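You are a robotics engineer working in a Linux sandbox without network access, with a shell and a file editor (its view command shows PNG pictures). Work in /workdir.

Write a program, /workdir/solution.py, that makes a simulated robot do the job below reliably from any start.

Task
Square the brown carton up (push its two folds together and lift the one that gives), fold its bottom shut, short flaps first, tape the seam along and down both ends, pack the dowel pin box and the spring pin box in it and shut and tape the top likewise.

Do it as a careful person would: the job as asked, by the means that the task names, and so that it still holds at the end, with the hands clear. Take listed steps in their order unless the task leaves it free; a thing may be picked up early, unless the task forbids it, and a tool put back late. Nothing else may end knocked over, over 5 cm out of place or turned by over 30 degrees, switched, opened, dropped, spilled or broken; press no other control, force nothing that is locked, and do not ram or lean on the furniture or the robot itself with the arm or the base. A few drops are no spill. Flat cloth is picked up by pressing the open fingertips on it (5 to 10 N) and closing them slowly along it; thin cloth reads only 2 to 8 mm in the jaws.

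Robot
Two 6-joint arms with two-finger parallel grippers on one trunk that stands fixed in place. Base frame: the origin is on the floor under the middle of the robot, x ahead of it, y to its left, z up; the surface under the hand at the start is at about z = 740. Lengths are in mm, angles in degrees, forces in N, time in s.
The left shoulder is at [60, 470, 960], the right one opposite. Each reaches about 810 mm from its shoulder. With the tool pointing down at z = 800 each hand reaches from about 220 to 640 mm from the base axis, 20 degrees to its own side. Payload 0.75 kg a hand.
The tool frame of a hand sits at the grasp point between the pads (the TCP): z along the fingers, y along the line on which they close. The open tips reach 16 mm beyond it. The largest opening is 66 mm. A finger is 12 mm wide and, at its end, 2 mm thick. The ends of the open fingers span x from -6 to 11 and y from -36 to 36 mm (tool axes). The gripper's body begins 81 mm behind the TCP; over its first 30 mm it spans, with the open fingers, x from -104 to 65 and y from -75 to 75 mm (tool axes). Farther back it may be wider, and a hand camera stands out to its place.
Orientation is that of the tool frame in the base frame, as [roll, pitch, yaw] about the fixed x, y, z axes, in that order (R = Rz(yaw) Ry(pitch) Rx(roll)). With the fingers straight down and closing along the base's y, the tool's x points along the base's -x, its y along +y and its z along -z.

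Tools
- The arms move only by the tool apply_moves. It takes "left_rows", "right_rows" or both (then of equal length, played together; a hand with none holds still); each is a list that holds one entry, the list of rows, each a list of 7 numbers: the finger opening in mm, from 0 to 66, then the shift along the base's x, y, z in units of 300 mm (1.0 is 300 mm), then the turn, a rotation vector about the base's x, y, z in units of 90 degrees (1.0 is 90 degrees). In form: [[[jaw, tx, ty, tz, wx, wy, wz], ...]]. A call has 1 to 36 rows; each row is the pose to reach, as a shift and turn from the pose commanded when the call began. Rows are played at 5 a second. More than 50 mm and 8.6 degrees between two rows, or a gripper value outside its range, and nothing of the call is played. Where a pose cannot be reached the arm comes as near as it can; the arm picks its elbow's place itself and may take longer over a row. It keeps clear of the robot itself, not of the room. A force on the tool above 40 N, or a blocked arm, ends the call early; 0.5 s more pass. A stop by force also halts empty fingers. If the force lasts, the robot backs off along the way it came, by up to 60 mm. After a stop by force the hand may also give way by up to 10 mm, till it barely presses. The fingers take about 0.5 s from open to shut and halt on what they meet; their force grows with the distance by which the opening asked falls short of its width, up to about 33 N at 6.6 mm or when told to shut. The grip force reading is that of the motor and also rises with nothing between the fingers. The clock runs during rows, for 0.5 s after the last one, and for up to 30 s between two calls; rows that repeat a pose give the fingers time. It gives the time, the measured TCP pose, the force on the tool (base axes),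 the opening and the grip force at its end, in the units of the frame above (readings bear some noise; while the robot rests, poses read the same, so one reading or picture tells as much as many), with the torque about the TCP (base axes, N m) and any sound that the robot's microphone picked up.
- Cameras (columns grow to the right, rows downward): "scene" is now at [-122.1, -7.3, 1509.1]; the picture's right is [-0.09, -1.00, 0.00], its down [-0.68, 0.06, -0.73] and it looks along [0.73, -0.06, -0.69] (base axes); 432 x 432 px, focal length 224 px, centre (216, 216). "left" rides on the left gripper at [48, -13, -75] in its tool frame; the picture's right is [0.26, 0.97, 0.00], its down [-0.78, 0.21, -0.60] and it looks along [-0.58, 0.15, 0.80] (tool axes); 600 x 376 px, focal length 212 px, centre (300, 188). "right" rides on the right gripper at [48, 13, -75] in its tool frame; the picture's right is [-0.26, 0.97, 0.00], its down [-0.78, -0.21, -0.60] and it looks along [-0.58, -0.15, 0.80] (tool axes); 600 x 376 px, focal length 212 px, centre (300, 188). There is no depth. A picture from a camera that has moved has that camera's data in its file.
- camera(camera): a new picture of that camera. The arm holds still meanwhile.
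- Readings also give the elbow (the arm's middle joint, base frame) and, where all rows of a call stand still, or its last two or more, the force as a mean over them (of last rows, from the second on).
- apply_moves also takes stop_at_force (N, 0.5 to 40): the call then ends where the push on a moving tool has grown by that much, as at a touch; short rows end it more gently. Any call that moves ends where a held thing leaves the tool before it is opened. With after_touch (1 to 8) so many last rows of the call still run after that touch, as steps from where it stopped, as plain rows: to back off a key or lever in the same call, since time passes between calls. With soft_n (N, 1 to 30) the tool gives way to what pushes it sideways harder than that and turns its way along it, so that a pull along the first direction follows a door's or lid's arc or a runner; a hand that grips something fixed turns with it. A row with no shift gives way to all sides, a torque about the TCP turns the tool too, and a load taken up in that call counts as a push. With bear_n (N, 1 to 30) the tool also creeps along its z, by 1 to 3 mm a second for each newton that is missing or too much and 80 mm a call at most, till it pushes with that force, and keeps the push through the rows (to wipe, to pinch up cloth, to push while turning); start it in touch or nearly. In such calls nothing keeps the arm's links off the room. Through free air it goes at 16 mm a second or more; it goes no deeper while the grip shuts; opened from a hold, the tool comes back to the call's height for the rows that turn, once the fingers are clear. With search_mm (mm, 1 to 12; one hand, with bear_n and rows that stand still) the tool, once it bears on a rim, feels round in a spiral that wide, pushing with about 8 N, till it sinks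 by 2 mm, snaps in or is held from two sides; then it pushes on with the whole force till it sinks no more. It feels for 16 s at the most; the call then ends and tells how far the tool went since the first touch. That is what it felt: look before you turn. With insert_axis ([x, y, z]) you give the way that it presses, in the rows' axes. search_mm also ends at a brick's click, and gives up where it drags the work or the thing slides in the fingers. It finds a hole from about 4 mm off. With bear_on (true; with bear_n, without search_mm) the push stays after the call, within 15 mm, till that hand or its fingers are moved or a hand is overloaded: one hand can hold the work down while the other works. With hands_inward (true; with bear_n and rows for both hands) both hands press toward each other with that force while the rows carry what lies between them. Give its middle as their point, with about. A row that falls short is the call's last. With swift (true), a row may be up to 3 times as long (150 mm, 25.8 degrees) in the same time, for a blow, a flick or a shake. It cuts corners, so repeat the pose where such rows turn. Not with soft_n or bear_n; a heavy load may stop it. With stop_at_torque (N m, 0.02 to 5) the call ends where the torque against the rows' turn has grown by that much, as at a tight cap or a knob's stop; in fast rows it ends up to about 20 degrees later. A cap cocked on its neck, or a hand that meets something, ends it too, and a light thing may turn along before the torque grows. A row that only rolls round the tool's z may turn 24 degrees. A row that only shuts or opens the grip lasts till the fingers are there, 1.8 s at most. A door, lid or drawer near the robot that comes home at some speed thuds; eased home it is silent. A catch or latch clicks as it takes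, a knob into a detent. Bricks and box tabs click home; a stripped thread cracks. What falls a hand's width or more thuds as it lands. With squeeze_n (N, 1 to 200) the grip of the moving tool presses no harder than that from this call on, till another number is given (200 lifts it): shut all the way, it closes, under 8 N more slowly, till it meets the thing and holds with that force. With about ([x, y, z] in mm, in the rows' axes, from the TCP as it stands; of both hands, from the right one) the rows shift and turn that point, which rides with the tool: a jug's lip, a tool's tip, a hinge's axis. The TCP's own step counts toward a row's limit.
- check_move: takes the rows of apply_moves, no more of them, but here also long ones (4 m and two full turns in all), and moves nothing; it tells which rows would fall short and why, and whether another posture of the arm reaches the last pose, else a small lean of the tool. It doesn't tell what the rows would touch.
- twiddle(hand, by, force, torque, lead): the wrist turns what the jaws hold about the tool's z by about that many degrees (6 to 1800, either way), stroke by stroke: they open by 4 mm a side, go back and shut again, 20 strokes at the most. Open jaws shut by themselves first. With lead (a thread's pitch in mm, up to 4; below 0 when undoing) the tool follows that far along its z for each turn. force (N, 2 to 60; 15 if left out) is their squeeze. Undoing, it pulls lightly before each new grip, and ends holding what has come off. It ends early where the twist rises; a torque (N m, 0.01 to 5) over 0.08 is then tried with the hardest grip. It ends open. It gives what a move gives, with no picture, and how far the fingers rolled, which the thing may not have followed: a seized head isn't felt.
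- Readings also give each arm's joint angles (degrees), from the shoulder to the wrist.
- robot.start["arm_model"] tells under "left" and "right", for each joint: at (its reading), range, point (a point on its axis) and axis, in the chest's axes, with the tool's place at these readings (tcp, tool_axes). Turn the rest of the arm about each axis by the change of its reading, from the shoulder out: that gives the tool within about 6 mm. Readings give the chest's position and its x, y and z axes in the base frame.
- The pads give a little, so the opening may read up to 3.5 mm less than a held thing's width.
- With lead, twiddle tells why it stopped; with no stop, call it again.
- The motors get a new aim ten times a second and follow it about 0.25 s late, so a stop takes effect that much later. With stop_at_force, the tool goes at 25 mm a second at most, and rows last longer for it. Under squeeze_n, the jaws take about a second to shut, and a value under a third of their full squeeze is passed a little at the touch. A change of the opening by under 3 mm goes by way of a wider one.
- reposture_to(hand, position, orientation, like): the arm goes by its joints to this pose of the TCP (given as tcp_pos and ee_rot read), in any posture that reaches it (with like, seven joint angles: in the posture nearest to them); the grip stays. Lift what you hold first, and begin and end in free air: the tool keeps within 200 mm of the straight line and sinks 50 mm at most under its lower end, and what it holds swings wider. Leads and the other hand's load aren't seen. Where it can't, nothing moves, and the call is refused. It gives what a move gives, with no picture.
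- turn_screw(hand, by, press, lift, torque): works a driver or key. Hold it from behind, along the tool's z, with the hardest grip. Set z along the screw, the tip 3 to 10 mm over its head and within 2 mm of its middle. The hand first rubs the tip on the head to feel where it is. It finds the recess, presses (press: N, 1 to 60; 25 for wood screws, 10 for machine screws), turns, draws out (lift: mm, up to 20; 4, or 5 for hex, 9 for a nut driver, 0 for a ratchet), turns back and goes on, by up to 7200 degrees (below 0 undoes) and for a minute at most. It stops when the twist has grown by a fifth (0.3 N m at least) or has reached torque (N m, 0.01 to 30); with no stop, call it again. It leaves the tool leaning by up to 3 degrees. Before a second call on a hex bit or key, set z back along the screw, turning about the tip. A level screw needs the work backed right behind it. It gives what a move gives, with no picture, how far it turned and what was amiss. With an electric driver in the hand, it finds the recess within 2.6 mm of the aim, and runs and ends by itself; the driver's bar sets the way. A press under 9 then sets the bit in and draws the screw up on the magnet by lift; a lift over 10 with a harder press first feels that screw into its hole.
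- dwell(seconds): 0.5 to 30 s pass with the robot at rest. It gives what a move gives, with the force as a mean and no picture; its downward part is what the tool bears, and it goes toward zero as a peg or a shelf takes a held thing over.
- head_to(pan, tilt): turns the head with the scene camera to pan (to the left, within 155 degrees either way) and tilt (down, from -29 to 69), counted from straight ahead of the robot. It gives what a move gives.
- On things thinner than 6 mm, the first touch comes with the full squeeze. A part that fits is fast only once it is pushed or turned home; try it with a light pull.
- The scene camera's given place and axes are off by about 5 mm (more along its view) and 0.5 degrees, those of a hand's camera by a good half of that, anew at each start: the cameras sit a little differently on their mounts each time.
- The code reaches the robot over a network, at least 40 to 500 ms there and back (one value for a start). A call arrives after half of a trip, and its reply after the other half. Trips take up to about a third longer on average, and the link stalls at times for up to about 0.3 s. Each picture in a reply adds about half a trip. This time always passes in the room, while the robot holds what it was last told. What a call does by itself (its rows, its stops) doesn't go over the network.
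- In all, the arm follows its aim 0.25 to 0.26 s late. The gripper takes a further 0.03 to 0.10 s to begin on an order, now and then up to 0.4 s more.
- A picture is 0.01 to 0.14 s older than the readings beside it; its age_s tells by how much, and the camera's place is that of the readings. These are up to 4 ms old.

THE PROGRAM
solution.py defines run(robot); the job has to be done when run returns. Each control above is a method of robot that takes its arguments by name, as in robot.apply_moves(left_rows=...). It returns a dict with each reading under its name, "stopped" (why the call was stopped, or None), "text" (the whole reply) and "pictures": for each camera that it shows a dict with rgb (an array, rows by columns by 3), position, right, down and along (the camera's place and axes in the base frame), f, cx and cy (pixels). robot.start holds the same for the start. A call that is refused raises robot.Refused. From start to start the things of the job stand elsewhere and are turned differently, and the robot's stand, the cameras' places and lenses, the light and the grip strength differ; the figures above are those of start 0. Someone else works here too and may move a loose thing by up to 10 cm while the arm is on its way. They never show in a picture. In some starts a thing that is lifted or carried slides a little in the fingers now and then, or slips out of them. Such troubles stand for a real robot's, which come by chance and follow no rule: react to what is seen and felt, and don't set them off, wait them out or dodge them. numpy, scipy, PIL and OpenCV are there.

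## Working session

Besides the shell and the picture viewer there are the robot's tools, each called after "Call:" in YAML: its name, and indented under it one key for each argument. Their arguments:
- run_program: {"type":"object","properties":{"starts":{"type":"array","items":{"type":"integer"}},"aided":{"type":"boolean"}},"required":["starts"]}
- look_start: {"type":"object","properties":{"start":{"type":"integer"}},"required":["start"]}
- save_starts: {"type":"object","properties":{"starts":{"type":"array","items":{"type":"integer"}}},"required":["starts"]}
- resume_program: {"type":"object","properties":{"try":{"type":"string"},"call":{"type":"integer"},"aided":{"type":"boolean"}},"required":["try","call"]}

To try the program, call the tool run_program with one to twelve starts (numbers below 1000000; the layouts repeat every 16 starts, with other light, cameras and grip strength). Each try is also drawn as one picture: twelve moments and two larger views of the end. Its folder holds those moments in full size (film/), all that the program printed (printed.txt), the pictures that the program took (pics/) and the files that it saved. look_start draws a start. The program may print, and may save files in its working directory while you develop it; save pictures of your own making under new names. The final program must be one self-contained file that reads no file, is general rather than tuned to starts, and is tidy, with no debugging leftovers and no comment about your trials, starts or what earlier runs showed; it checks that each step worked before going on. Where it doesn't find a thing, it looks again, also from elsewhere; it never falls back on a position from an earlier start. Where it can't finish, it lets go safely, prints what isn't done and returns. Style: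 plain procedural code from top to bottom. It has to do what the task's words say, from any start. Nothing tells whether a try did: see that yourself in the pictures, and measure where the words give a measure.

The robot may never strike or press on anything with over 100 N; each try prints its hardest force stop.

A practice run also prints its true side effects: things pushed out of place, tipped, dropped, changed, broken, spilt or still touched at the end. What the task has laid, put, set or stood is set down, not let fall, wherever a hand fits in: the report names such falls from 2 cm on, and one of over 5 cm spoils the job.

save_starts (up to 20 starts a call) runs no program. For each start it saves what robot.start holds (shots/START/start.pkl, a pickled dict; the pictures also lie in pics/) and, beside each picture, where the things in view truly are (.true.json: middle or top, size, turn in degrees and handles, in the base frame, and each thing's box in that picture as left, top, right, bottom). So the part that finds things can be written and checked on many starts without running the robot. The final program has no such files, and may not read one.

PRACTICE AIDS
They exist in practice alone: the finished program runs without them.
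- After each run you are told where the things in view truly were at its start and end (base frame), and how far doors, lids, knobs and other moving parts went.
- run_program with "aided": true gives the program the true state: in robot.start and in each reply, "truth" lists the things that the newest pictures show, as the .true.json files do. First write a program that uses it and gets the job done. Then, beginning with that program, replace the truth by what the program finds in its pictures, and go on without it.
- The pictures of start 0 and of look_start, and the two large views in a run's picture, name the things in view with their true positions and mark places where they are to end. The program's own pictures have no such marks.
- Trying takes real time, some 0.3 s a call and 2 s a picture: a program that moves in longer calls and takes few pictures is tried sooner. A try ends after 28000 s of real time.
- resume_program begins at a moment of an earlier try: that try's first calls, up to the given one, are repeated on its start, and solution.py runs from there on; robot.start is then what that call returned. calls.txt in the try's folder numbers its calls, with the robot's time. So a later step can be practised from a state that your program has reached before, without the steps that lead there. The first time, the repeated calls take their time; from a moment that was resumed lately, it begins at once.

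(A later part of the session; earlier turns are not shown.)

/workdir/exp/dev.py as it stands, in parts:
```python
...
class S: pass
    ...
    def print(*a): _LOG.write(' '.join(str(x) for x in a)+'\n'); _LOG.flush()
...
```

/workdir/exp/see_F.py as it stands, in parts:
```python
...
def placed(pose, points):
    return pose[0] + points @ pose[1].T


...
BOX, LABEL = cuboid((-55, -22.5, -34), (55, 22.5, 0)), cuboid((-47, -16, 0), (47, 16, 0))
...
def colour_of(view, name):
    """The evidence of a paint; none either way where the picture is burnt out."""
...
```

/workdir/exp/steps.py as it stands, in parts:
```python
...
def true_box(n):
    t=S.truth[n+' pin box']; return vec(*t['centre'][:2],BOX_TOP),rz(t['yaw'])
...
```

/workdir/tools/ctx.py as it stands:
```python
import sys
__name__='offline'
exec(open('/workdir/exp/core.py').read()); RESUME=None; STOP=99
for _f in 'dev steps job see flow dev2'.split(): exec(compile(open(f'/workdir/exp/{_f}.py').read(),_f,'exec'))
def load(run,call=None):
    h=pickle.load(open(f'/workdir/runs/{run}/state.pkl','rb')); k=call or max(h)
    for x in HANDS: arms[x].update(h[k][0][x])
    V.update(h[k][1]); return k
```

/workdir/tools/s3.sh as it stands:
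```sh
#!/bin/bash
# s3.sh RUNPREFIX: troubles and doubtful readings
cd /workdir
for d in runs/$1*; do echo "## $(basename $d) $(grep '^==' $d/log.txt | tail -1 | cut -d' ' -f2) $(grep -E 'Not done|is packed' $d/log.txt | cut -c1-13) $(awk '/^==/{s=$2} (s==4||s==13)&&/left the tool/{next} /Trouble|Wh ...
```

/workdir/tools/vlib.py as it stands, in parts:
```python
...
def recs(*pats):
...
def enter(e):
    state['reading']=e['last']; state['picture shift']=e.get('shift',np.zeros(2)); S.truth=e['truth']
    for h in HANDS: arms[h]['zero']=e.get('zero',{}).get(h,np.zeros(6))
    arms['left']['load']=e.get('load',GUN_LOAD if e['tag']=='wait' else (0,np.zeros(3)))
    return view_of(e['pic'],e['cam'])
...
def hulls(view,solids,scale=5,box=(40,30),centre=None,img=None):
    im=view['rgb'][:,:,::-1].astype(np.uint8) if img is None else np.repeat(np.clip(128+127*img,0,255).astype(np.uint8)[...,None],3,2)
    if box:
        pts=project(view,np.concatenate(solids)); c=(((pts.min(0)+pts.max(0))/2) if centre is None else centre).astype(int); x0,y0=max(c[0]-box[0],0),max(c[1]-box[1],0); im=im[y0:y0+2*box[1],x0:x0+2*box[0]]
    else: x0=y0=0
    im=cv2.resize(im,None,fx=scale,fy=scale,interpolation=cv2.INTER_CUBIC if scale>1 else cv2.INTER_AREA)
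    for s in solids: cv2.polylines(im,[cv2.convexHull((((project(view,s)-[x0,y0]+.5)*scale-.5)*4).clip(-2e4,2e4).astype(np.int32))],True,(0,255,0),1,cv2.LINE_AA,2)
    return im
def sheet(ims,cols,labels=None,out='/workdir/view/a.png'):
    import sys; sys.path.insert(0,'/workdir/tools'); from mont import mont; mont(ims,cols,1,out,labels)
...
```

Call:
run_program:
  starts: [288,289,290,291,292,293,294,295,298,300]
  aided: true

```text
start 288: the program ran to its end; ended at 1267 s after 698 calls; force stops 0; side effects: none; picture: runs/104_start288/film.png
truly, at the start (base frame, mm): dowel pin box middle [597.0, 88.0, 757.0], turned 96.0 degrees; brown carton inside top [357.0, -32.0, 813.0], turned -101.0 degrees; spring pin box middle [580.0, -133.0, 757.0], turned 153.0 degrees; brown carton back wall middle [374.0, -177.0, 751.0], turned to 178.0 degrees (shut 90.0, open 0.0); brown carton back top flap middle [459.0, -194.0, 751.0], turned to 0.0 degrees (shut 90.0, open 0.0); brown carton back bottom flap middle [289.0, -161.0, 751.0], turned to 0.0 degrees (shut 90.0, open 0.0); brown carton left wall middle [407.0, -10.0, 748.0], turned to 2.0 degrees (shut 90.0, open 0.0); brown carton front top flap middle [486.0, -56.0, 742.0], turned to 0.0 degrees (shut 90.0, open 0.0); brown carton front bottom flap middle [316.0, -24.0, 742.0], turned to 0.0 degrees (shut 90.0, open 0.0); brown carton left top flap middle [487.0, -26.0, 748.0], turned to 0.0 degrees (shut 90.0, open 0.0); brown carton left bottom flap middle [326.0, 5.0, 748.0], turned to 0.0 degrees (shut 90.0, open 0.0); red tape gun middle [415.0, 239.0, 769.0], turned 2.0 degrees; bronze bush middle [502.0, -536.0, 757.0], turned 90.0 degrees
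truly, at the end (base frame, mm): brown carton middle [377.0, -43.0, 792.0], turned -136.0 degrees; brown carton left top flap middle [374.0, 52.0, 839.0], turned to 90.3 degrees (shut 90.0, open 0.0); brown carton back top flap middle [298.0, 31.0, 843.0], turned to 90.1 degrees (shut 90.0, open 0.0); brown carton front top flap middle [352.0, -17.0, 843.0], turned to 90.4 degrees (shut 90.0, open 0.0); brown carton right top flap middle [276.0, -38.0, 836.0], turned to 94.7 degrees (shut 90.0, open 0.0); brown carton left wall middle [398.0, 78.0, 792.0], turned to 87.4 degrees (shut 90.0, open 0.0); brown carton back wall middle [273.0, 57.0, 792.0], turned to 92.6 degrees (shut 90.0, open 0.0); brown carton right wall middle [251.0, -63.0, 792.0], turned to 87.4 degrees (shut 90.0, open 0.0); red tape gun middle [407.0, 246.0, 769.0], turned 0.0 degrees
truly, parts that move: brown carton back wall turns from 90 (shut) to 0 (open) degrees: 178 at the start, 45 to 178 on the way, 92.6 at the end; brown carton back top flap turns from 90 (shut) to 0 (open) degrees: 0 at the start, -99.1 to 90.5 on the way, 90.1 at the end; brown carton back bottom flap turns from 90 (shut) to 0 (open) degrees: 0 at the start, -6.1 to 90.5 on the way, 90 at the end; brown carton left wall turns from 90 (shut) to 0 (open) degrees: 2 at the start, 2 to 135 on the way, 87.4 at the end; brown carton front top flap turns from 90 (shut) to 0 (open) degrees: 0 at the start, -36.2 to 90.4 on the way, 90.4 at the end; brown carton front bottom flap turns from 90 (shut) to 0 (open) degrees: 0 at the start, 0 to 90.4 on the way, 90 at the end; brown carton left top flap turns from 90 (shut) to 0 (open) degrees: 0 at the start, -38.5 to 144.2 on the way, 90.3 at the end; brown carton left bottom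 flap turns from 90 (shut) to 0 (open) degrees: 0 at the start, 0 to 158.4 on the way, 89.7 at the end

start 289: the program ran to its end; ended at 1565 s after 809 calls; force stops 0; side effects: none; picture: runs/104_start289/film.png
truly, at the start (base frame, mm): dowel pin box middle [626.0, -119.0, 757.0], turned 172.0 degrees; brown carton inside top [332.0, -40.0, 813.0], turned -90.0 degrees; spring pin box middle [625.0, -216.0, 757.0], turned -158.0 degrees; red tape gun middle [415.0, 139.0, 769.0], turned 2.0 degrees; brown carton left wall middle [377.0, -10.0, 748.0], turned to 2.0 degrees (shut 90.0, open 0.0); brown carton left bottom flap middle [294.0, -10.0, 748.0], turned to 0.0 degrees (shut 90.0, open 0.0); brown carton left top flap middle [459.0, -10.0, 748.0], turned to 0.0 degrees (shut 90.0, open 0.0); brown carton front bottom flap middle [290.0, -40.0, 742.0], turned to 0.0 degrees (shut 90.0, open 0.0); brown carton back bottom flap middle [290.0, -180.0, 751.0], turned to 0.0 degrees (shut 90.0, open 0.0); brown carton front top flap middle [463.0, -40.0, 742.0], turned to 0.0 degrees (shut 90.0, open 0.0); brown carton back wall middle [377.0, -180.0, 751.0], turned to 178.0 degrees (shut 90.0, open 0.0); brown carton back top flap middle [463.0, -180.0, 751.0], turned to 0.0 degrees (shut 90.0, open 0.0)
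truly, at the end (base frame, mm): brown carton middle [414.0, -100.0, 792.0], turned -95.0 degrees; brown carton front top flap middle [379.0, -97.0, 843.0], turned to 90.3 degrees (shut 90.0, open 0.0); brown carton back top flap middle [306.0, -97.0, 843.0], turned to 89.8 degrees (shut 90.0, open 0.0); red tape gun middle [410.0, 147.0, 769.0], turned -1.0 degrees; brown carton back wall middle [271.0, -94.0, 792.0], turned to 92.8 degrees (shut 90.0, open 0.0); brown carton left wall middle [352.0, 4.0, 792.0], turned to 87.2 degrees (shut 90.0, open 0.0)
truly, parts that move: brown carton left wall turns from 90 (shut) to 0 (open) degrees: 2 at the start, 2 to 135 on the way, 87.2 at the end; brown carton left bottom flap turns from 90 (shut) to 0 (open) degrees: 0 at the start, 0 to 162.3 on the way, 89.7 at the end; brown carton left top flap turns from 90 (shut) to 0 (open) degrees: 0 at the start, -39.6 to 144 on the way, 90 at the end; brown carton front bottom flap turns from 90 (shut) to 0 (open) degrees: 0 at the start, 0 to 90.6 on the way, 90 at the end; brown carton back bottom flap turns from 90 (shut) to 0 (open) degrees: 0 at the start, -4.6 to 90.5 on the way, 90 at the end; brown carton front top flap turns from 90 (shut) to 0 (open) degrees: 0 at the start, -34.3 to 90.4 on the way, 90.3 at the end; brown carton back wall turns from 90 (shut) to 0 (open) degrees: 178 at the start, 45 to 178 on the way, 92.8 at the end; brown carton back top flap turns from 90 (shut) to 0 (open) degrees: 0 at the start, -97 to 90.4 on the way, 89.8 at the end

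start 290: the program ran to its end; ended at 1312 s after 682 calls; force stops 0; side effects: none; picture: runs/104_start290/film.png
truly, at the start (base frame, mm): dowel pin box middle [594.0, 161.0, 757.0], turned 121.0 degrees; brown carton inside top [306.0, 63.0, 813.0], turned -98.0 degrees; spring pin box middle [483.0, -173.0, 757.0], turned 66.0 degrees; brown carton left wall middle [354.0, 87.0, 748.0], turned to 2.0 degrees (shut 90.0, open 0.0); brown carton left bottom flap middle [273.0, 98.0, 748.0], turned to 0.0 degrees (shut 90.0, open 0.0); brown carton back wall middle [331.0, -82.0, 751.0], turned to 178.0 degrees (shut 90.0, open 0.0); brown carton back top flap middle [416.0, -94.0, 751.0], turned to 0.0 degrees (shut 90.0, open 0.0); brown carton front bottom flap middle [265.0, 69.0, 742.0], turned to 0.0 degrees (shut 90.0, open 0.0); brown carton back bottom flap middle [245.0, -70.0, 751.0], turned to 0.0 degrees (shut 90.0, open 0.0); brown carton left top flap middle [436.0, 75.0, 748.0], turned to 0.0 degrees (shut 90.0, open 0.0); brown carton front top flap middle [436.0, 45.0, 742.0], turned to 0.0 degrees (shut 90.0, open 0.0); red tape gun middle [415.0, 339.0, 769.0], turned 2.0 degrees
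truly, at the end (base frame, mm): brown carton middle [377.0, -34.0, 792.0], turned -130.0 degrees; brown carton left top flap middle [364.0, 59.0, 839.0], turned to 90.0 degrees (shut 90.0, open 0.0); brown carton right top flap middle [276.0, -40.0, 838.0], turned to 91.3 degrees (shut 90.0, open 0.0); brown carton back top flap middle [291.0, 31.0, 843.0], turned to 90.0 degrees (shut 90.0, open 0.0); brown carton front top flap middle [350.0, -11.0, 843.0], turned to 90.4 degrees (shut 90.0, open 0.0); brown carton left wall middle [386.0, 87.0, 792.0], turned to 87.3 degrees (shut 90.0, open 0.0); brown carton right wall middle [254.0, -68.0, 792.0], turned to 87.3 degrees (shut 90.0, open 0.0); brown carton back wall middle [264.0, 54.0, 792.0], turned to 92.7 degrees (shut 90.0, open 0.0); red tape gun middle [422.0, 344.0, 769.0], turned 1.0 degrees
truly, parts that move: brown carton left wall turns from 90 (shut) to 0 (open) degrees: 2 at the start, 2 to 133.3 on the way, 87.3 at the end; brown carton left bottom flap turns from 90 (shut) to 0 (open) degrees: 0 at the start, 0 to 159.1 on the way, 89.7 at the end; brown carton back wall turns from 90 (shut) to 0 (open) degrees: 178 at the start, 46.7 to 178 on the way, 92.7 at the end; brown carton back top flap turns from 90 (shut) to 0 (open) degrees: 0 at the start, -97 to 90.4 on the way, 90 at the end; brown carton front bottom flap turns from 90 (shut) to 0 (open) degrees: 0 at the start, 0 to 90.4 on the way, 90 at the end; brown carton back bottom flap turns from 90 (shut) to 0 (open) degrees: 0 at the start, -6.8 to 90.4 on the way, 90 at the end; brown carton left top flap turns from 90 (shut) to 0 (open) degrees: 0 at the start, -32.7 to 144 on the way, 90 at the end; brown carton front top flap turns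 from 90 (shut) to 0 (open) degrees: 0 at the start, -32.2 to 90.4 on the way, 90.4 at the end

start 291: the program ran to its end; ended at 1597 s after 733 calls; force stops 0; side effects: none; picture: runs/104_start291/film.png
truly, at the start (base frame, mm): dowel pin box middle [632.0, 224.0, 757.0], turned 175.0 degrees; brown carton inside top [360.0, 221.0, 813.0], turned -61.0 degrees; spring pin box middle [548.0, -24.0, 757.0], turned 112.0 degrees; red tape gun middle [410.0, 440.0, 769.0], turned 2.0 degrees; brown carton back bottom flap middle [391.0, 79.0, 751.0], turned to 0.0 degrees (shut 90.0, open 0.0); brown carton left top flap middle [456.0, 310.0, 748.0], turned to 0.0 degrees (shut 90.0, open 0.0); brown carton left wall middle [384.0, 269.0, 748.0], turned to 2.0 degrees (shut 90.0, open 0.0); brown carton front top flap middle [474.0, 285.0, 742.0], turned to 0.0 degrees (shut 90.0, open 0.0); brown carton back wall middle [467.0, 121.0, 751.0], turned to 178.0 degrees (shut 90.0, open 0.0); brown carton left bottom flap middle [312.0, 229.0, 748.0], turned to 0.0 degrees (shut 90.0, open 0.0); brown carton front bottom flap middle [323.0, 201.0, 742.0], turned to 0.0 degrees (shut 90.0, open 0.0); brown carton back top flap middle [542.0, 163.0, 751.0], turned to 0.0 degrees (shut 90.0, open 0.0)
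truly, at the end (base frame, mm): brown carton middle [381.0, -31.0, 792.0], turned -130.0 degrees; brown carton left top flap middle [369.0, 63.0, 839.0], turned to 90.0 degrees (shut 90.0, open 0.0); brown carton right top flap middle [281.0, -36.0, 839.0], turned to 90.1 degrees (shut 90.0, open 0.0); brown carton back top flap middle [296.0, 35.0, 843.0], turned to 89.9 degrees (shut 90.0, open 0.0); brown carton front top flap middle [354.0, -8.0, 843.0], turned to 90.3 degrees (shut 90.0, open 0.0); brown carton left wall middle [391.0, 91.0, 792.0], turned to 87.7 degrees (shut 90.0, open 0.0); brown carton right wall middle [259.0, -64.0, 792.0], turned to 87.7 degrees (shut 90.0, open 0.0); brown carton back wall middle [268.0, 58.0, 792.0], turned to 92.3 degrees (shut 90.0, open 0.0)
truly, parts that move: brown carton back bottom flap turns from 90 (shut) to 0 (open) degrees: 0 at the start, -5.5 to 90.5 on the way, 90 at the end; brown carton left top flap turns from 90 (shut) to 0 (open) degrees: 0 at the start, -36.5 to 159.1 on the way, 90 at the end; brown carton left wall turns from 90 (shut) to 0 (open) degrees: 2 at the start, 2 to 135 on the way, 87.7 at the end; brown carton front top flap turns from 90 (shut) to 0 (open) degrees: 0 at the start, -33.3 to 90.4 on the way, 90.3 at the end; brown carton back wall turns from 90 (shut) to 0 (open) degrees: 178 at the start, 45 to 178 on the way, 92.3 at the end; brown carton left bottom flap turns from 90 (shut) to 0 (open) degrees: 0 at the start, 0 to 158.4 on the way, 89.7 at the end; brown carton front bottom flap turns from 90 (shut) to 0 (open) degrees: 0 at the start, 0 to 90.4 on the way, 90 at the end; brown carton back top flap turns from 90 (shut) to 0 (open) degrees: 0 at the start, -96.1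 to 90.4 on the way, 89.9 at the end

start 292: the program ran to its end; ended at 1406 s after 707 calls; force stops 0; side effects: none; picture: runs/104_start292/film.png
truly, at the start (base frame, mm): dowel pin box middle [615.0, 125.0, 757.0], turned 81.0 degrees; brown carton inside top [332.0, 110.0, 813.0], turned -90.0 degrees; spring pin box middle [554.0, -173.0, 757.0], turned 53.0 degrees; red tape gun middle [415.0, 289.0, 769.0], turned 2.0 degrees; bronze bush middle [502.0, -598.0, 757.0], turned 90.0 degrees; feed roller middle [502.0, -542.0, 759.0], turned 90.0 degrees; brown carton left wall middle [376.0, 140.0, 748.0], turned to 2.0 degrees (shut 90.0, open 0.0); brown carton left top flap middle [459.0, 140.0, 748.0], turned to 0.0 degrees (shut 90.0, open 0.0); short sleeve middle [562.0, -598.0, 763.0], turned 90.0 degrees; feed unit base middle [562.0, -740.0, 803.0], turned -90.0 degrees; brown carton left bottom flap middle [294.0, 140.0, 748.0], turned to 0.0 degrees (shut 90.0, open 0.0); brown carton front top flap middle [463.0, 110.0, 742.0], turned to 0.0 degrees (shut 90.0, open 0.0); bronze bush middle [502.0, -486.0, 757.0], turned 90.0 degrees; brown carton front bottom flap middle [290.0, 110.0, 742.0], turned to 0.0 degrees (shut 90.0, open 0.0); toothed pulley middle [622.0, -598.0, 755.0], turned 90.0 degrees; short sleeve middle [562.0, -882.0, 763.0], turned 90.0 degrees
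truly, at the end (base frame, mm): brown carton middle [378.0, -38.0, 792.0], turned -132.0 degrees; brown carton left top flap middle [368.0, 56.0, 838.0], turned to 92.2 degrees (shut 90.0, open 0.0); brown carton back top flap middle [293.0, 29.0, 843.0], turned to 90.0 degrees (shut 90.0, open 0.0); brown carton right top flap middle [277.0, -41.0, 838.0], turned to 92.1 degrees (shut 90.0, open 0.0); brown carton front top flap middle [351.0, -14.0, 843.0], turned to 90.4 degrees (shut 90.0, open 0.0); brown carton left wall middle [390.0, 83.0, 792.0], turned to 87.3 degrees (shut 90.0, open 0.0); brown carton right wall middle [255.0, -69.0, 792.0], turned to 87.3 degrees (shut 90.0, open 0.0); brown carton back wall middle [267.0, 53.0, 792.0], turned to 92.7 degrees (shut 90.0, open 0.0); red tape gun middle [414.0, 301.0, 769.0], turned 0.0 degrees
truly, parts that move: brown carton left wall turns from 90 (shut) to 0 (open) degrees: 2 at the start, 2 to 135 on the way, 87.3 at the end; brown carton left top flap turns from 90 (shut) to 0 (open) degrees: 0 at the start, -35.5 to 160.7 on the way, 92.2 at the end; brown carton left bottom flap turns from 90 (shut) to 0 (open) degrees: 0 at the start, 0 to 162.3 on the way, 89.7 at the end; brown carton front top flap turns from 90 (shut) to 0 (open) degrees: 0 at the start, -34.2 to 90.4 on the way, 90.4 at the end; brown carton front bottom flap turns from 90 (shut) to 0 (open) degrees: 0 at the start, 0 to 90.5 on the way, 90 at the end; brown carton back wall turns from 90 (shut) to 0 (open) degrees: 178 at the start, 45 to 178 on the way, 92.7 at the end; brown carton back bottom flap turns from 90 (shut) to 0 (open) degrees: 0 at the start, -7.4 to 90.5 on the way, 90 at the end; brown carton back top flap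 turns from 90 (shut) to 0 (open) degrees: 0 at the start, -97 to 90.4 on the way, 90 at the end

start 293: the program ran to its end; ended at 1394 s after 707 calls; force stops 0; side effects: none; picture: runs/104_start293/film.png
truly, at the start (base frame, mm): dowel pin box middle [586.0, 10.0, 757.0], turned -95.0 degrees; brown carton inside top [332.0, 60.0, 813.0], turned -90.0 degrees; spring pin box middle [627.0, -136.0, 757.0], turned 40.0 degrees; bronze bush middle [502.0, -648.0, 757.0], turned 90.0 degrees; feed roller middle [502.0, -592.0, 759.0], turned 90.0 degrees; brown carton left bottom flap middle [294.0, 90.0, 748.0], turned to 0.0 degrees (shut 90.0, open 0.0); short sleeve middle [562.0, -648.0, 763.0], turned 90.0 degrees; brown carton front bottom flap middle [290.0, 60.0, 742.0], turned to 0.0 degrees (shut 90.0, open 0.0); feed unit base middle [562.0, -790.0, 803.0], turned -90.0 degrees; brown carton left wall middle [376.0, 90.0, 748.0], turned to 2.0 degrees (shut 90.0, open 0.0); feed roller middle [562.0, -592.0, 759.0], turned 90.0 degrees; brown carton back bottom flap middle [290.0, -80.0, 751.0], turned to 0.0 degrees (shut 90.0, open 0.0); red tape gun middle [415.0, 239.0, 769.0], turned 2.0 degrees; brown carton left top flap middle [459.0, 90.0, 748.0], turned to 0.0 degrees (shut 90.0, open 0.0); kitting board middle [592.0, -592.0, 756.0], turned -90.0 degrees; toothed pulley middle [622.0, -648.0, 755.0], turned 90.0 degrees
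truly, at the end (base frame, mm): brown carton middle [369.0, -35.0, 792.0], turned -137.0 degrees; brown carton left top flap middle [367.0, 59.0, 837.0], turned to 92.6 degrees (shut 90.0, open 0.0); brown carton back top flap middle [291.0, 39.0, 843.0], turned to 90.0 degrees (shut 90.0, open 0.0); brown carton front top flap middle [345.0, -9.0, 843.0], turned to 90.4 degrees (shut 90.0, open 0.0); brown carton right top flap middle [268.0, -29.0, 838.0], turned to 91.9 degrees (shut 90.0, open 0.0); brown carton left wall middle [392.0, 85.0, 792.0], turned to 87.4 degrees (shut 90.0, open 0.0); brown carton back wall middle [266.0, 65.0, 792.0], turned to 92.6 degrees (shut 90.0, open 0.0); red tape gun middle [422.0, 245.0, 769.0], turned 1.0 degrees; brown carton right wall middle [243.0, -55.0, 792.0], turned to 87.4 degrees (shut 90.0, open 0.0)
truly, parts that move: brown carton left bottom flap turns from 90 (shut) to 0 (open) degrees: 0 at the start, 0 to 161.2 on the way, 89.7 at the end; brown carton front bottom flap turns from 90 (shut) to 0 (open) degrees: 0 at the start, 0 to 90.5 on the way, 90 at the end; brown carton left wall turns from 90 (shut) to 0 (open) degrees: 2 at the start, 2 to 135 on the way, 87.4 at the end; brown carton back bottom flap turns from 90 (shut) to 0 (open) degrees: 0 at the start, -6.6 to 90.4 on the way, 90 at the end; brown carton left top flap turns from 90 (shut) to 0 (open) degrees: 0 at the start, -37.8 to 159.1 on the way, 92.6 at the end; brown carton front top flap turns from 90 (shut) to 0 (open) degrees: 0 at the start, -33.9 to 90.5 on the way, 90.4 at the end; brown carton back wall turns from 90 (shut) to 0 (open) degrees: 178 at the start, 45 to 178 on the way, 92.6 at the end; brown carton back top flap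 turns from 90 (shut) to 0 (open) degrees: 0 at the start, -107 to 90.4 on the way, 90 at the end

start 294: the program ran to its end; ended at 1343 s after 688 calls; force stops 0; side effects: none; picture: runs/104_start294/film.png
truly, at the start (base frame, mm): brown carton middle [347.0, -42.0, 742.0], turned -62.0 degrees; dowel pin box middle [590.0, 51.0, 757.0], turned -166.0 degrees; brown carton inside top [308.0, -63.0, 813.0], turned -62.0 degrees; spring pin box middle [637.0, -62.0, 757.0], turned -169.0 degrees; brown carton left top flap middle [405.0, 24.0, 748.0], turned to 0.0 degrees (shut 90.0, open 0.0); brown carton left wall middle [333.0, -15.0, 748.0], turned to 2.0 degrees (shut 90.0, open 0.0); brown carton back bottom flap middle [337.0, -206.0, 751.0], turned to 0.0 degrees (shut 90.0, open 0.0); red tape gun middle [415.0, 239.0, 769.0], turned 2.0 degrees; brown carton front top flap middle [423.0, -1.0, 742.0], turned to 0.0 degrees (shut 90.0, open 0.0); brown carton back wall middle [413.0, -165.0, 751.0], turned to 178.0 degrees (shut 90.0, open 0.0); brown carton front bottom flap middle [271.0, -83.0, 742.0], turned to 0.0 degrees (shut 90.0, open 0.0); brown carton left bottom flap middle [260.0, -54.0, 748.0], turned to 0.0 degrees (shut 90.0, open 0.0); brown carton back top flap middle [489.0, -124.0, 751.0], turned to 0.0 degrees (shut 90.0, open 0.0)
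truly, at the end (base frame, mm): brown carton middle [370.0, -37.0, 792.0], turned -137.0 degrees; brown carton left top flap middle [368.0, 57.0, 839.0], turned to 90.0 degrees (shut 90.0, open 0.0); brown carton back top flap middle [292.0, 37.0, 843.0], turned to 90.0 degrees (shut 90.0, open 0.0); brown carton front top flap middle [346.0, -11.0, 843.0], turned to 90.4 degrees (shut 90.0, open 0.0); brown carton right top flap middle [269.0, -31.0, 838.0], turned to 92.3 degrees (shut 90.0, open 0.0); brown carton left wall middle [393.0, 83.0, 792.0], turned to 87.3 degrees (shut 90.0, open 0.0); brown carton back wall middle [267.0, 63.0, 792.0], turned to 92.7 degrees (shut 90.0, open 0.0); red tape gun middle [406.0, 241.0, 769.0], turned 0.0 degrees; brown carton right wall middle [244.0, -57.0, 792.0], turned to 87.3 degrees (shut 90.0, open 0.0)
truly, parts that move: brown carton left top flap turns from 90 (shut) to 0 (open) degrees: 0 at the start, -38 to 144 on the way, 90 at the end; brown carton left wall turns from 90 (shut) to 0 (open) degrees: 2 at the start, 2 to 135 on the way, 87.3 at the end; brown carton back bottom flap turns from 90 (shut) to 0 (open) degrees: 0 at the start, -5.8 to 90.5 on the way, 90 at the end; brown carton front top flap turns from 90 (shut) to 0 (open) degrees: 0 at the start, -34.7 to 90.4 on the way, 90.4 at the end; brown carton back wall turns from 90 (shut) to 0 (open) degrees: 178 at the start, 45 to 178 on the way, 92.7 at the end; brown carton front bottom flap turns from 90 (shut) to 0 (open) degrees: 0 at the start, 0 to 90.4 on the way, 90 at the end; brown carton left bottom flap turns from 90 (shut) to 0 (open) degrees: 0 at the start, 0 to 158.6 on the way, 89.7 at the end; brown carton back top flap turns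 from 90 (shut) to 0 (open) degrees: 0 at the start, -98.4 to 90.4 on the way, 90 at the end

start 295: the program ran to its end; ended at 1420 s after 743 calls; force stops 0; side effects: none; picture: runs/104_start295/film.png
truly, at the start (base frame, mm): dowel pin box middle [617.0, 151.0, 757.0], turned 77.0 degrees; brown carton inside top [273.0, 100.0, 813.0], turned -91.0 degrees; spring pin box middle [618.0, -65.0, 757.0], turned -155.0 degrees; feed unit base middle [562.0, -690.0, 803.0], turned -90.0 degrees; bronze bush middle [502.0, -832.0, 757.0], turned 90.0 degrees; brown carton left wall middle [318.0, 130.0, 748.0], turned to 2.0 degrees (shut 90.0, open 0.0); red tape gun middle [415.0, 339.0, 769.0], turned 2.0 degrees; short sleeve middle [562.0, -832.0, 763.0], turned 90.0 degrees; brown carton left top flap middle [400.0, 128.0, 748.0], turned to 0.0 degrees (shut 90.0, open 0.0); feed roller middle [502.0, -888.0, 759.0], turned 90.0 degrees; bronze bush middle [502.0, -436.0, 757.0], turned 90.0 degrees; brown carton left bottom flap middle [236.0, 131.0, 748.0], turned to 0.0 degrees (shut 90.0, open 0.0); brown carton front top flap middle [404.0, 98.0, 742.0], turned to 0.0 degrees (shut 90.0, open 0.0); toothed pulley middle [622.0, -548.0, 755.0], turned 90.0 degrees; kitting board middle [592.0, -492.0, 756.0], turned -90.0 degrees; roller shaft middle [682.0, -548.0, 815.0], turned 90.0 degrees
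truly, at the end (base frame, mm): brown carton middle [376.0, -49.0, 792.0], turned -136.0 degrees; brown carton left top flap middle [373.0, 47.0, 839.0], turned to 90.0 degrees (shut 90.0, open 0.0); brown carton back top flap middle [298.0, 26.0, 843.0], turned to 90.0 degrees (shut 90.0, open 0.0); brown carton right top flap middle [276.0, -44.0, 839.0], turned to 90.1 degrees (shut 90.0, open 0.0); brown carton front top flap middle [351.0, -23.0, 843.0], turned to 90.3 degrees (shut 90.0, open 0.0); brown carton left wall middle [398.0, 72.0, 792.0], turned to 88.0 degrees (shut 90.0, open 0.0); brown carton back wall middle [273.0, 52.0, 792.0], turned to 92.0 degrees (shut 90.0, open 0.0); brown carton right wall middle [251.0, -69.0, 792.0], turned to 88.0 degrees (shut 90.0, open 0.0); red tape gun middle [411.0, 345.0, 769.0], turned 3.0 degrees
truly, parts that move: brown carton left wall turns from 90 (shut) to 0 (open) degrees: 2 at the start, 2 to 130.9 on the way, 88 at the end; brown carton left top flap turns from 90 (shut) to 0 (open) degrees: 0 at the start, -35.5 to 158.2 on the way, 90 at the end; brown carton left bottom flap turns from 90 (shut) to 0 (open) degrees: 0 at the start, 0 to 172 on the way, 89.7 at the end; brown carton front top flap turns from 90 (shut) to 0 (open) degrees: 0 at the start, -33.1 to 90.4 on the way, 90.3 at the end; brown carton back top flap turns from 90 (shut) to 0 (open) degrees: 0 at the start, -96.9 to 90.4 on the way, 90 at the end; brown carton back wall turns from 90 (shut) to 0 (open) degrees: 178 at the start, 49.1 to 178 on the way, 92 at the end; brown carton back bottom flap turns from 90 (shut) to 0 (open) degrees: 0 at the start, -6.9 to 90.4 on the way, 90 at the end; brown carton front bottom flap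 turns from 90 (shut) to 0 (open) degrees: 0.2 at the start, 0.2 to 90.5 on the way, 90 at the end

start 298: the program ran to its end; ended at 1006 s after 558 calls; force stops 0; side effects: none; picture: runs/104_start298/film.png
truly, at the start (base frame, mm): dowel pin box middle [638.0, 197.0, 757.0], turned 149.0 degrees; brown carton inside top [341.0, 59.0, 813.0], turned -79.0 degrees; spring pin box middle [631.0, 62.0, 757.0], turned -71.0 degrees; red tape gun middle [430.0, 336.0, 769.0], turned 0.0 degrees; brown carton back bottom flap middle [327.0, -87.0, 751.0], turned to 0.0 degrees (shut 90.0, open 0.0); brown carton back wall middle [411.0, -70.0, 751.0], turned to 178.0 degrees (shut 90.0, open 0.0); brown carton front bottom flap middle [300.0, 51.0, 742.0], turned to 0.0 degrees (shut 90.0, open 0.0); brown carton back top flap middle [496.0, -54.0, 751.0], turned to 0.0 degrees (shut 90.0, open 0.0); brown carton left bottom flap middle [298.0, 81.0, 748.0], turned to 0.0 degrees (shut 90.0, open 0.0); brown carton left wall middle [379.0, 97.0, 748.0], turned to 2.0 degrees (shut 90.0, open 0.0); brown carton front top flap middle [470.0, 84.0, 742.0], turned to 0.0 degrees (shut 90.0, open 0.0); brown carton left top flap middle [460.0, 112.0, 748.0], turned to 0.0 degrees (shut 90.0, open 0.0)
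truly, at the end (base frame, mm): brown carton middle [395.0, -20.0, 792.0], turned -85.0 degrees; dowel pin box middle [318.0, -5.0, 763.0], turned 7.0 degrees; brown carton inside top [323.0, -27.0, 748.0], turned -85.0 degrees; spring pin box middle [508.0, 153.0, 757.0], turned -71.0 degrees; brown carton right top flap middle [335.0, -143.0, 873.0], turned to -18.4 degrees (shut 90.0, open 0.0); red tape gun middle [424.0, 340.0, 769.0], turned 0.0 degrees; brown carton left top flap middle [312.0, 82.0, 873.0], turned to -18.4 degrees (shut 90.0, open 0.0); brown carton front top flap middle [405.0, -19.0, 877.0], turned to -17.7 degrees (shut 90.0, open 0.0); brown carton right wall middle [333.0, -132.0, 792.0], turned to 87.3 degrees (shut 90.0, open 0.0); brown carton left wall middle [314.0, 71.0, 792.0], turned to 87.3 degrees (shut 90.0, open 0.0); brown carton back top flap middle [223.0, -43.0, 864.0], turned to -55.0 degrees (shut 90.0, open 0.0); bronze bush middle [502.0, -436.0, 757.0], turned 90.0 degrees; brown carton right bottom flap middle [328.0, -96.0, 747.0], turned to 92.2 degrees (shut 90.0, open 0.0); brown carton back wall middle [252.0, -40.0, 792.0], turned to 92.7 degrees (shut 90.0, open 0.0)
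truly, parts that move: brown carton back bottom flap turns from 90 (shut) to 0 (open) degrees: 0 at the start, -5.2 to 90.5 on the way, 90 at the end; brown carton back wall turns from 90 (shut) to 0 (open) degrees: 178 at the start, 45 to 178 on the way, 92.7 at the end; brown carton front bottom flap turns from 90 (shut) to 0 (open) degrees: 0 at the start, 0 to 90.5 on the way, 90.1 at the end; brown carton back top flap turns from 90 (shut) to 0 (open) degrees: 0 at the start, -97.1 to 5.1 on the way, -55 at the end; brown carton left bottom flap turns from 90 (shut) to 0 (open) degrees: 0 at the start, 0 to 162 on the way, 89.7 at the end; brown carton left wall turns from 90 (shut) to 0 (open) degrees: 2 at the start, 2 to 135 on the way, 87.3 at the end; brown carton front top flap turns from 90 (shut) to 0 (open) degrees: 0 at the start, -35 to 2.5 on the way, -17.7 at the end; brown carton left top flap turns from 90 (shut) to 0 (open) degrees: 0 at the start, -38.2 to 0 on the way, -18.4 at the end

start 300: the program ran to its end; ended at 1359 s after 773 calls; force stops 0; side effects: none; picture: runs/104_start300/film.png
truly, at the start (base frame, mm): brown carton middle [359.0, 224.0, 742.0], turned -72.0 degrees; dowel pin box middle [608.0, 69.0, 757.0], turned 130.0 degrees; brown carton inside top [316.0, 210.0, 813.0], turned -72.0 degrees; spring pin box middle [575.0, 235.0, 757.0], turned 94.0 degrees; red tape gun middle [415.0, 439.0, 769.0], turned 2.0 degrees; brown carton left top flap middle [428.0, 278.0, 748.0], turned to 0.0 degrees (shut 90.0, open 0.0); brown carton left wall middle [349.0, 253.0, 748.0], turned to 2.0 degrees (shut 90.0, open 0.0); brown carton front top flap middle [441.0, 251.0, 742.0], turned to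 0.0 degrees (shut 90.0, open 0.0); brown carton left bottom flap middle [271.0, 227.0, 748.0], turned to 0.0 degrees (shut 90.0, open 0.0); bronze bush middle [502.0, -732.0, 757.0], turned 90.0 degrees; feed unit base middle [562.0, -590.0, 803.0], turned -90.0 degrees; bronze bush middle [502.0, -448.0, 757.0], turned 90.0 degrees; brown carton front bottom flap middle [277.0, 197.0, 742.0], turned to 0.0 degrees (shut 90.0, open 0.0); short sleeve middle [562.0, -732.0, 763.0], turned 90.0 degrees; short sleeve middle [562.0, -448.0, 763.0], turned 90.0 degrees; feed roller middle [502.0, -788.0, 759.0], turned 90.0 degrees
truly, at the end (base frame, mm): brown carton middle [383.0, -27.0, 792.0], turned -129.0 degrees; brown carton left top flap middle [369.0, 66.0, 837.0], turned to 93.3 degrees (shut 90.0, open 0.0); brown carton right top flap middle [282.0, -34.0, 838.0], turned to 91.9 degrees (shut 90.0, open 0.0); brown carton back top flap middle [295.0, 36.0, 843.0], turned to 90.0 degrees (shut 90.0, open 0.0); brown carton front top flap middle [355.0, -5.0, 843.0], turned to 90.4 degrees (shut 90.0, open 0.0); brown carton left wall middle [390.0, 95.0, 792.0], turned to 87.2 degrees (shut 90.0, open 0.0); brown carton right wall middle [261.0, -63.0, 792.0], turned to 87.2 degrees (shut 90.0, open 0.0); brown carton back wall middle [268.0, 59.0, 792.0], turned to 92.8 degrees (shut 90.0, open 0.0)
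truly, parts that move: brown carton left top flap turns from 90 (shut) to 0 (open) degrees: 0 at the start, -39.1 to 156.6 on the way, 93.3 at the end; brown carton left wall turns from 90 (shut) to 0 (open) degrees: 2 at the start, 2 to 135 on the way, 87.2 at the end; brown carton front top flap turns from 90 (shut) to 0 (open) degrees: 0 at the start, -37 to 90.4 on the way, 90.4 at the end; brown carton left bottom flap turns from 90 (shut) to 0 (open) degrees: 0 at the start, 0 to 159.9 on the way, 89.7 at the end; brown carton front bottom flap turns from 90 (shut) to 0 (open) degrees: 0 at the start, 0 to 90.5 on the way, 90 at the end; brown carton back wall turns from 90 (shut) to 0 (open) degrees: 178 at the start, 45 to 178 on the way, 92.8 at the end; brown carton back bottom flap turns from 90 (shut) to 0 (open) degrees: 0 at the start, -5.7 to 90.4 on the way, 90 at the end; brown carton back top flap turns from 90 (shut) to 0 (open) degrees: 0 at the start, -97.1 to 90.4 on the way, 90 at the end
```

```bash
cd /workdir; tools/s3.sh 104 700; awk '/^== 11/{p=1} p' runs/104_start298/log.txt | grep -v '^   fit\|^\[' | cut -c1-150 | head -50
```

```text
## 104_start288 16 The carton is 6:T 0 0.57 0.60;11: news 28;11: in (-24,-5,-11) [(112,-275)757, (-26,-3)763];12: in (36,1,-11) [(37,4)764, (-27,-4)764];15:T 0 0.67 0.67;
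## 104_start289 16 The carton is 2: news 38.52791321354994;6:T 0 0.62 0.57;11: news 16;11: in (-17,-3,-11) [(-96,-302)757, (-20,-1)763];12: in (39,1,-11) [(38,8)764, (-20,-1)763];15:T 0 0.75 0.72;
## 104_start290 16 The carton is 6:T 0 0.52 0.61;11: in (-17,3,-11) [(187,-275)757, (-18,8)763];12: in (39,2,-11) [(42,7)764, (-19,7)763];15:T 0 0.59 0.67;
## 104_start291 16 The carton is 6:T 0 0.52 0.66;11: in (17,-1,-11) [(21,6)763, (-47,-223)757];12: news 12;12: in (-36,-3,-11) [(23,6)763, (-37,6)764];15:T 0 0.43 0.61;
## 104_start292 16 The carton is 6:T 0 0.57 0.67;11: in (-19,-1,-11) [(149,-297)757, (-23,1)763];12: in (37,-7,-11) [(37,-1)764, (-25,1)763];15:T 0 0.68 0.68;
## 104_start293 16 The carton is 6:T 0 0.53 0.54;11: news 17;11: news 14;11: [450] slipr;11:! slipr;11: at pack_box stow_box call 450;11: in (-23,1,-11) [(38,-258)757, (-26,3)764];12: in (35,-19,-11) [(34,3)764, (-26,2)764];15:T 0 0.68 0.65;
## 104_start294 16 The carton is 6:T 0 0.63 0.80;11: news 44;11: news 12;11: in (-24,-7,-11) [(85,-255)757, (-26,-2)764];12: in (37,-6,-11) [(36,1)764, (-26,-2)763];15:T 0 0.69 0.73;
## 104_start295 16 The carton is 2:! the fingers did not meet the folds;2: at square_carton square_up call 87;2:! the fingers did not meet the folds;2: at square_carton square_up call 114;6:T 0 0.60 0.58;11: in (20,-8,-11) [(21,4)763, (-41,-296)757];12: news 13;12: in (-40,4,-11) [(22,4)763, (-39,7)764];15:T 0 0.62 0.61;
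## 104_start298 12 Not done: pac 0: cal right 0.75 [ 2.7 -2.2 3.4 -2.4];6:T 0 0.62 0.63;11: in (26,-18,-11) [(26,3)763, (63,-315)757];12:! what the hand came for has beend;12: at pack_box rake call 471;12:! what the hand came for has beend;12: at pack_box rake call 488;12:! what the hand came for has beend;12: at pack_box rake call 505;12:! what the hand came for has beend;12: at pack_box rake call 520;12: news 27;12:! what the hand came for has beend;12: at pack_box take_box call 553;
## 104_start300 16 The carton is 2:! the fingers did not meet the folds;2: at square_carton square_up call 88;2:! the fingers did not meet the folds;2: at square_carton square_up call 115;6:T 0 0.58 0.62;11: in (23,5,-11) [(96,-288)757, (26,8)764];12: in (-37,-12,-11) [(-36,4)764, (28,8)764];15:T 0 0.52 0.55;
== 11 packing the first box @411
   box dow (629,200,774) e(-9,3,2)
   box spr (575,62,774) e(-56,0,-3)
   plan dow left (545,190) 18
   closer (9,1,-1) -1 (3982,4229)
   box dow (527,192,774) e(-9,3,0)
   box spr (622,66,774) e(-9,4,2)
   plan dow left (527,192) 42
   closer (9,0,-2) 0 (3216,3370)
   in (26,-18,-11) ['(26,3)763.0', '(63,-315)757.0']
== 12 packing the second box @462
   box spr (576,59,774) e(-55,-3,-1)
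   plan spr left (500,130) 21
   closer (54,6,0) 3 (4976,5073)
Trouble while packing the second box: what the hand came for has been moved
    at pack_box:2151 rake:1279 call 471
   box spr (576,59,774) e(-55,-3,0)
   plan spr left (500,130) 22
   closer (55,6,1) 2 (4871,4975)
Trouble while packing the second box: what the hand came for has been moved
    at pack_box:2151 rake:1279 call 488
   box spr (576,58,774) e(-55,-4,1)
   plan spr left (500,130) 21
   closer (54,8,0) 1 (4956,5057)
Trouble while packing the second box: what the hand came for has been moved
    at pack_box:2151 rake:1279 call 505
   box spr (576,61,774) e(-55,-1,-1)
   plan spr left (500,130) 21
   closer (54,5,1) 2 (5024,5141)
Trouble while packing the second box: what the hand came for has been moved
    at pack_box:2151 rake:1279 call 520
   box spr (622,64,774) e(-9,2,3)
   plan spr left (515,150) 42
   closer (8,2,0) -2 (5164,5410)
   news 27.0
   box spr (457,145,774) e(-51,-8,1)
   plan spr left (457,145) 19
   closer (49,8,-1) -1 (3225,3797)
Trouble while packing the second box: what the hand came for has been moved
    at pack_box:2156 take_box:1301 call 553
Not done: packing the second box, folding the top's short flaps, folding the top's long flaps, taping the top, putting the tape gun back
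```

```bash
cd /workdir; cat > /tmp/b298.py <<'EOF'
exec(open('/workdir/tools/vlib.py').read())
import builtins
E=[e for e in recs('104_start298') if e['tag']=='see_box' and e['cam']=='scene']
builtins.print([(e['call']) for e in E])
ims=[]
for e in (E[1],E[4],E[-1]):
    v=enter(e); t=true_box('spring'); 
    ims.append(hulls(v,[placed(t,BOX)],8,(30,22)))
    ims.append(hulls(v,[placed(t,BOX),placed((t[0]-55*X,t[1]),BOX)],8,(30,22),img=colour_of(v,'yellow')))
sheet(ims,2)
EOF
python /tmp/b298.py
```

```text
[412, 414, 434, 436, 463, 479, 496, 513, 528, 546]
```

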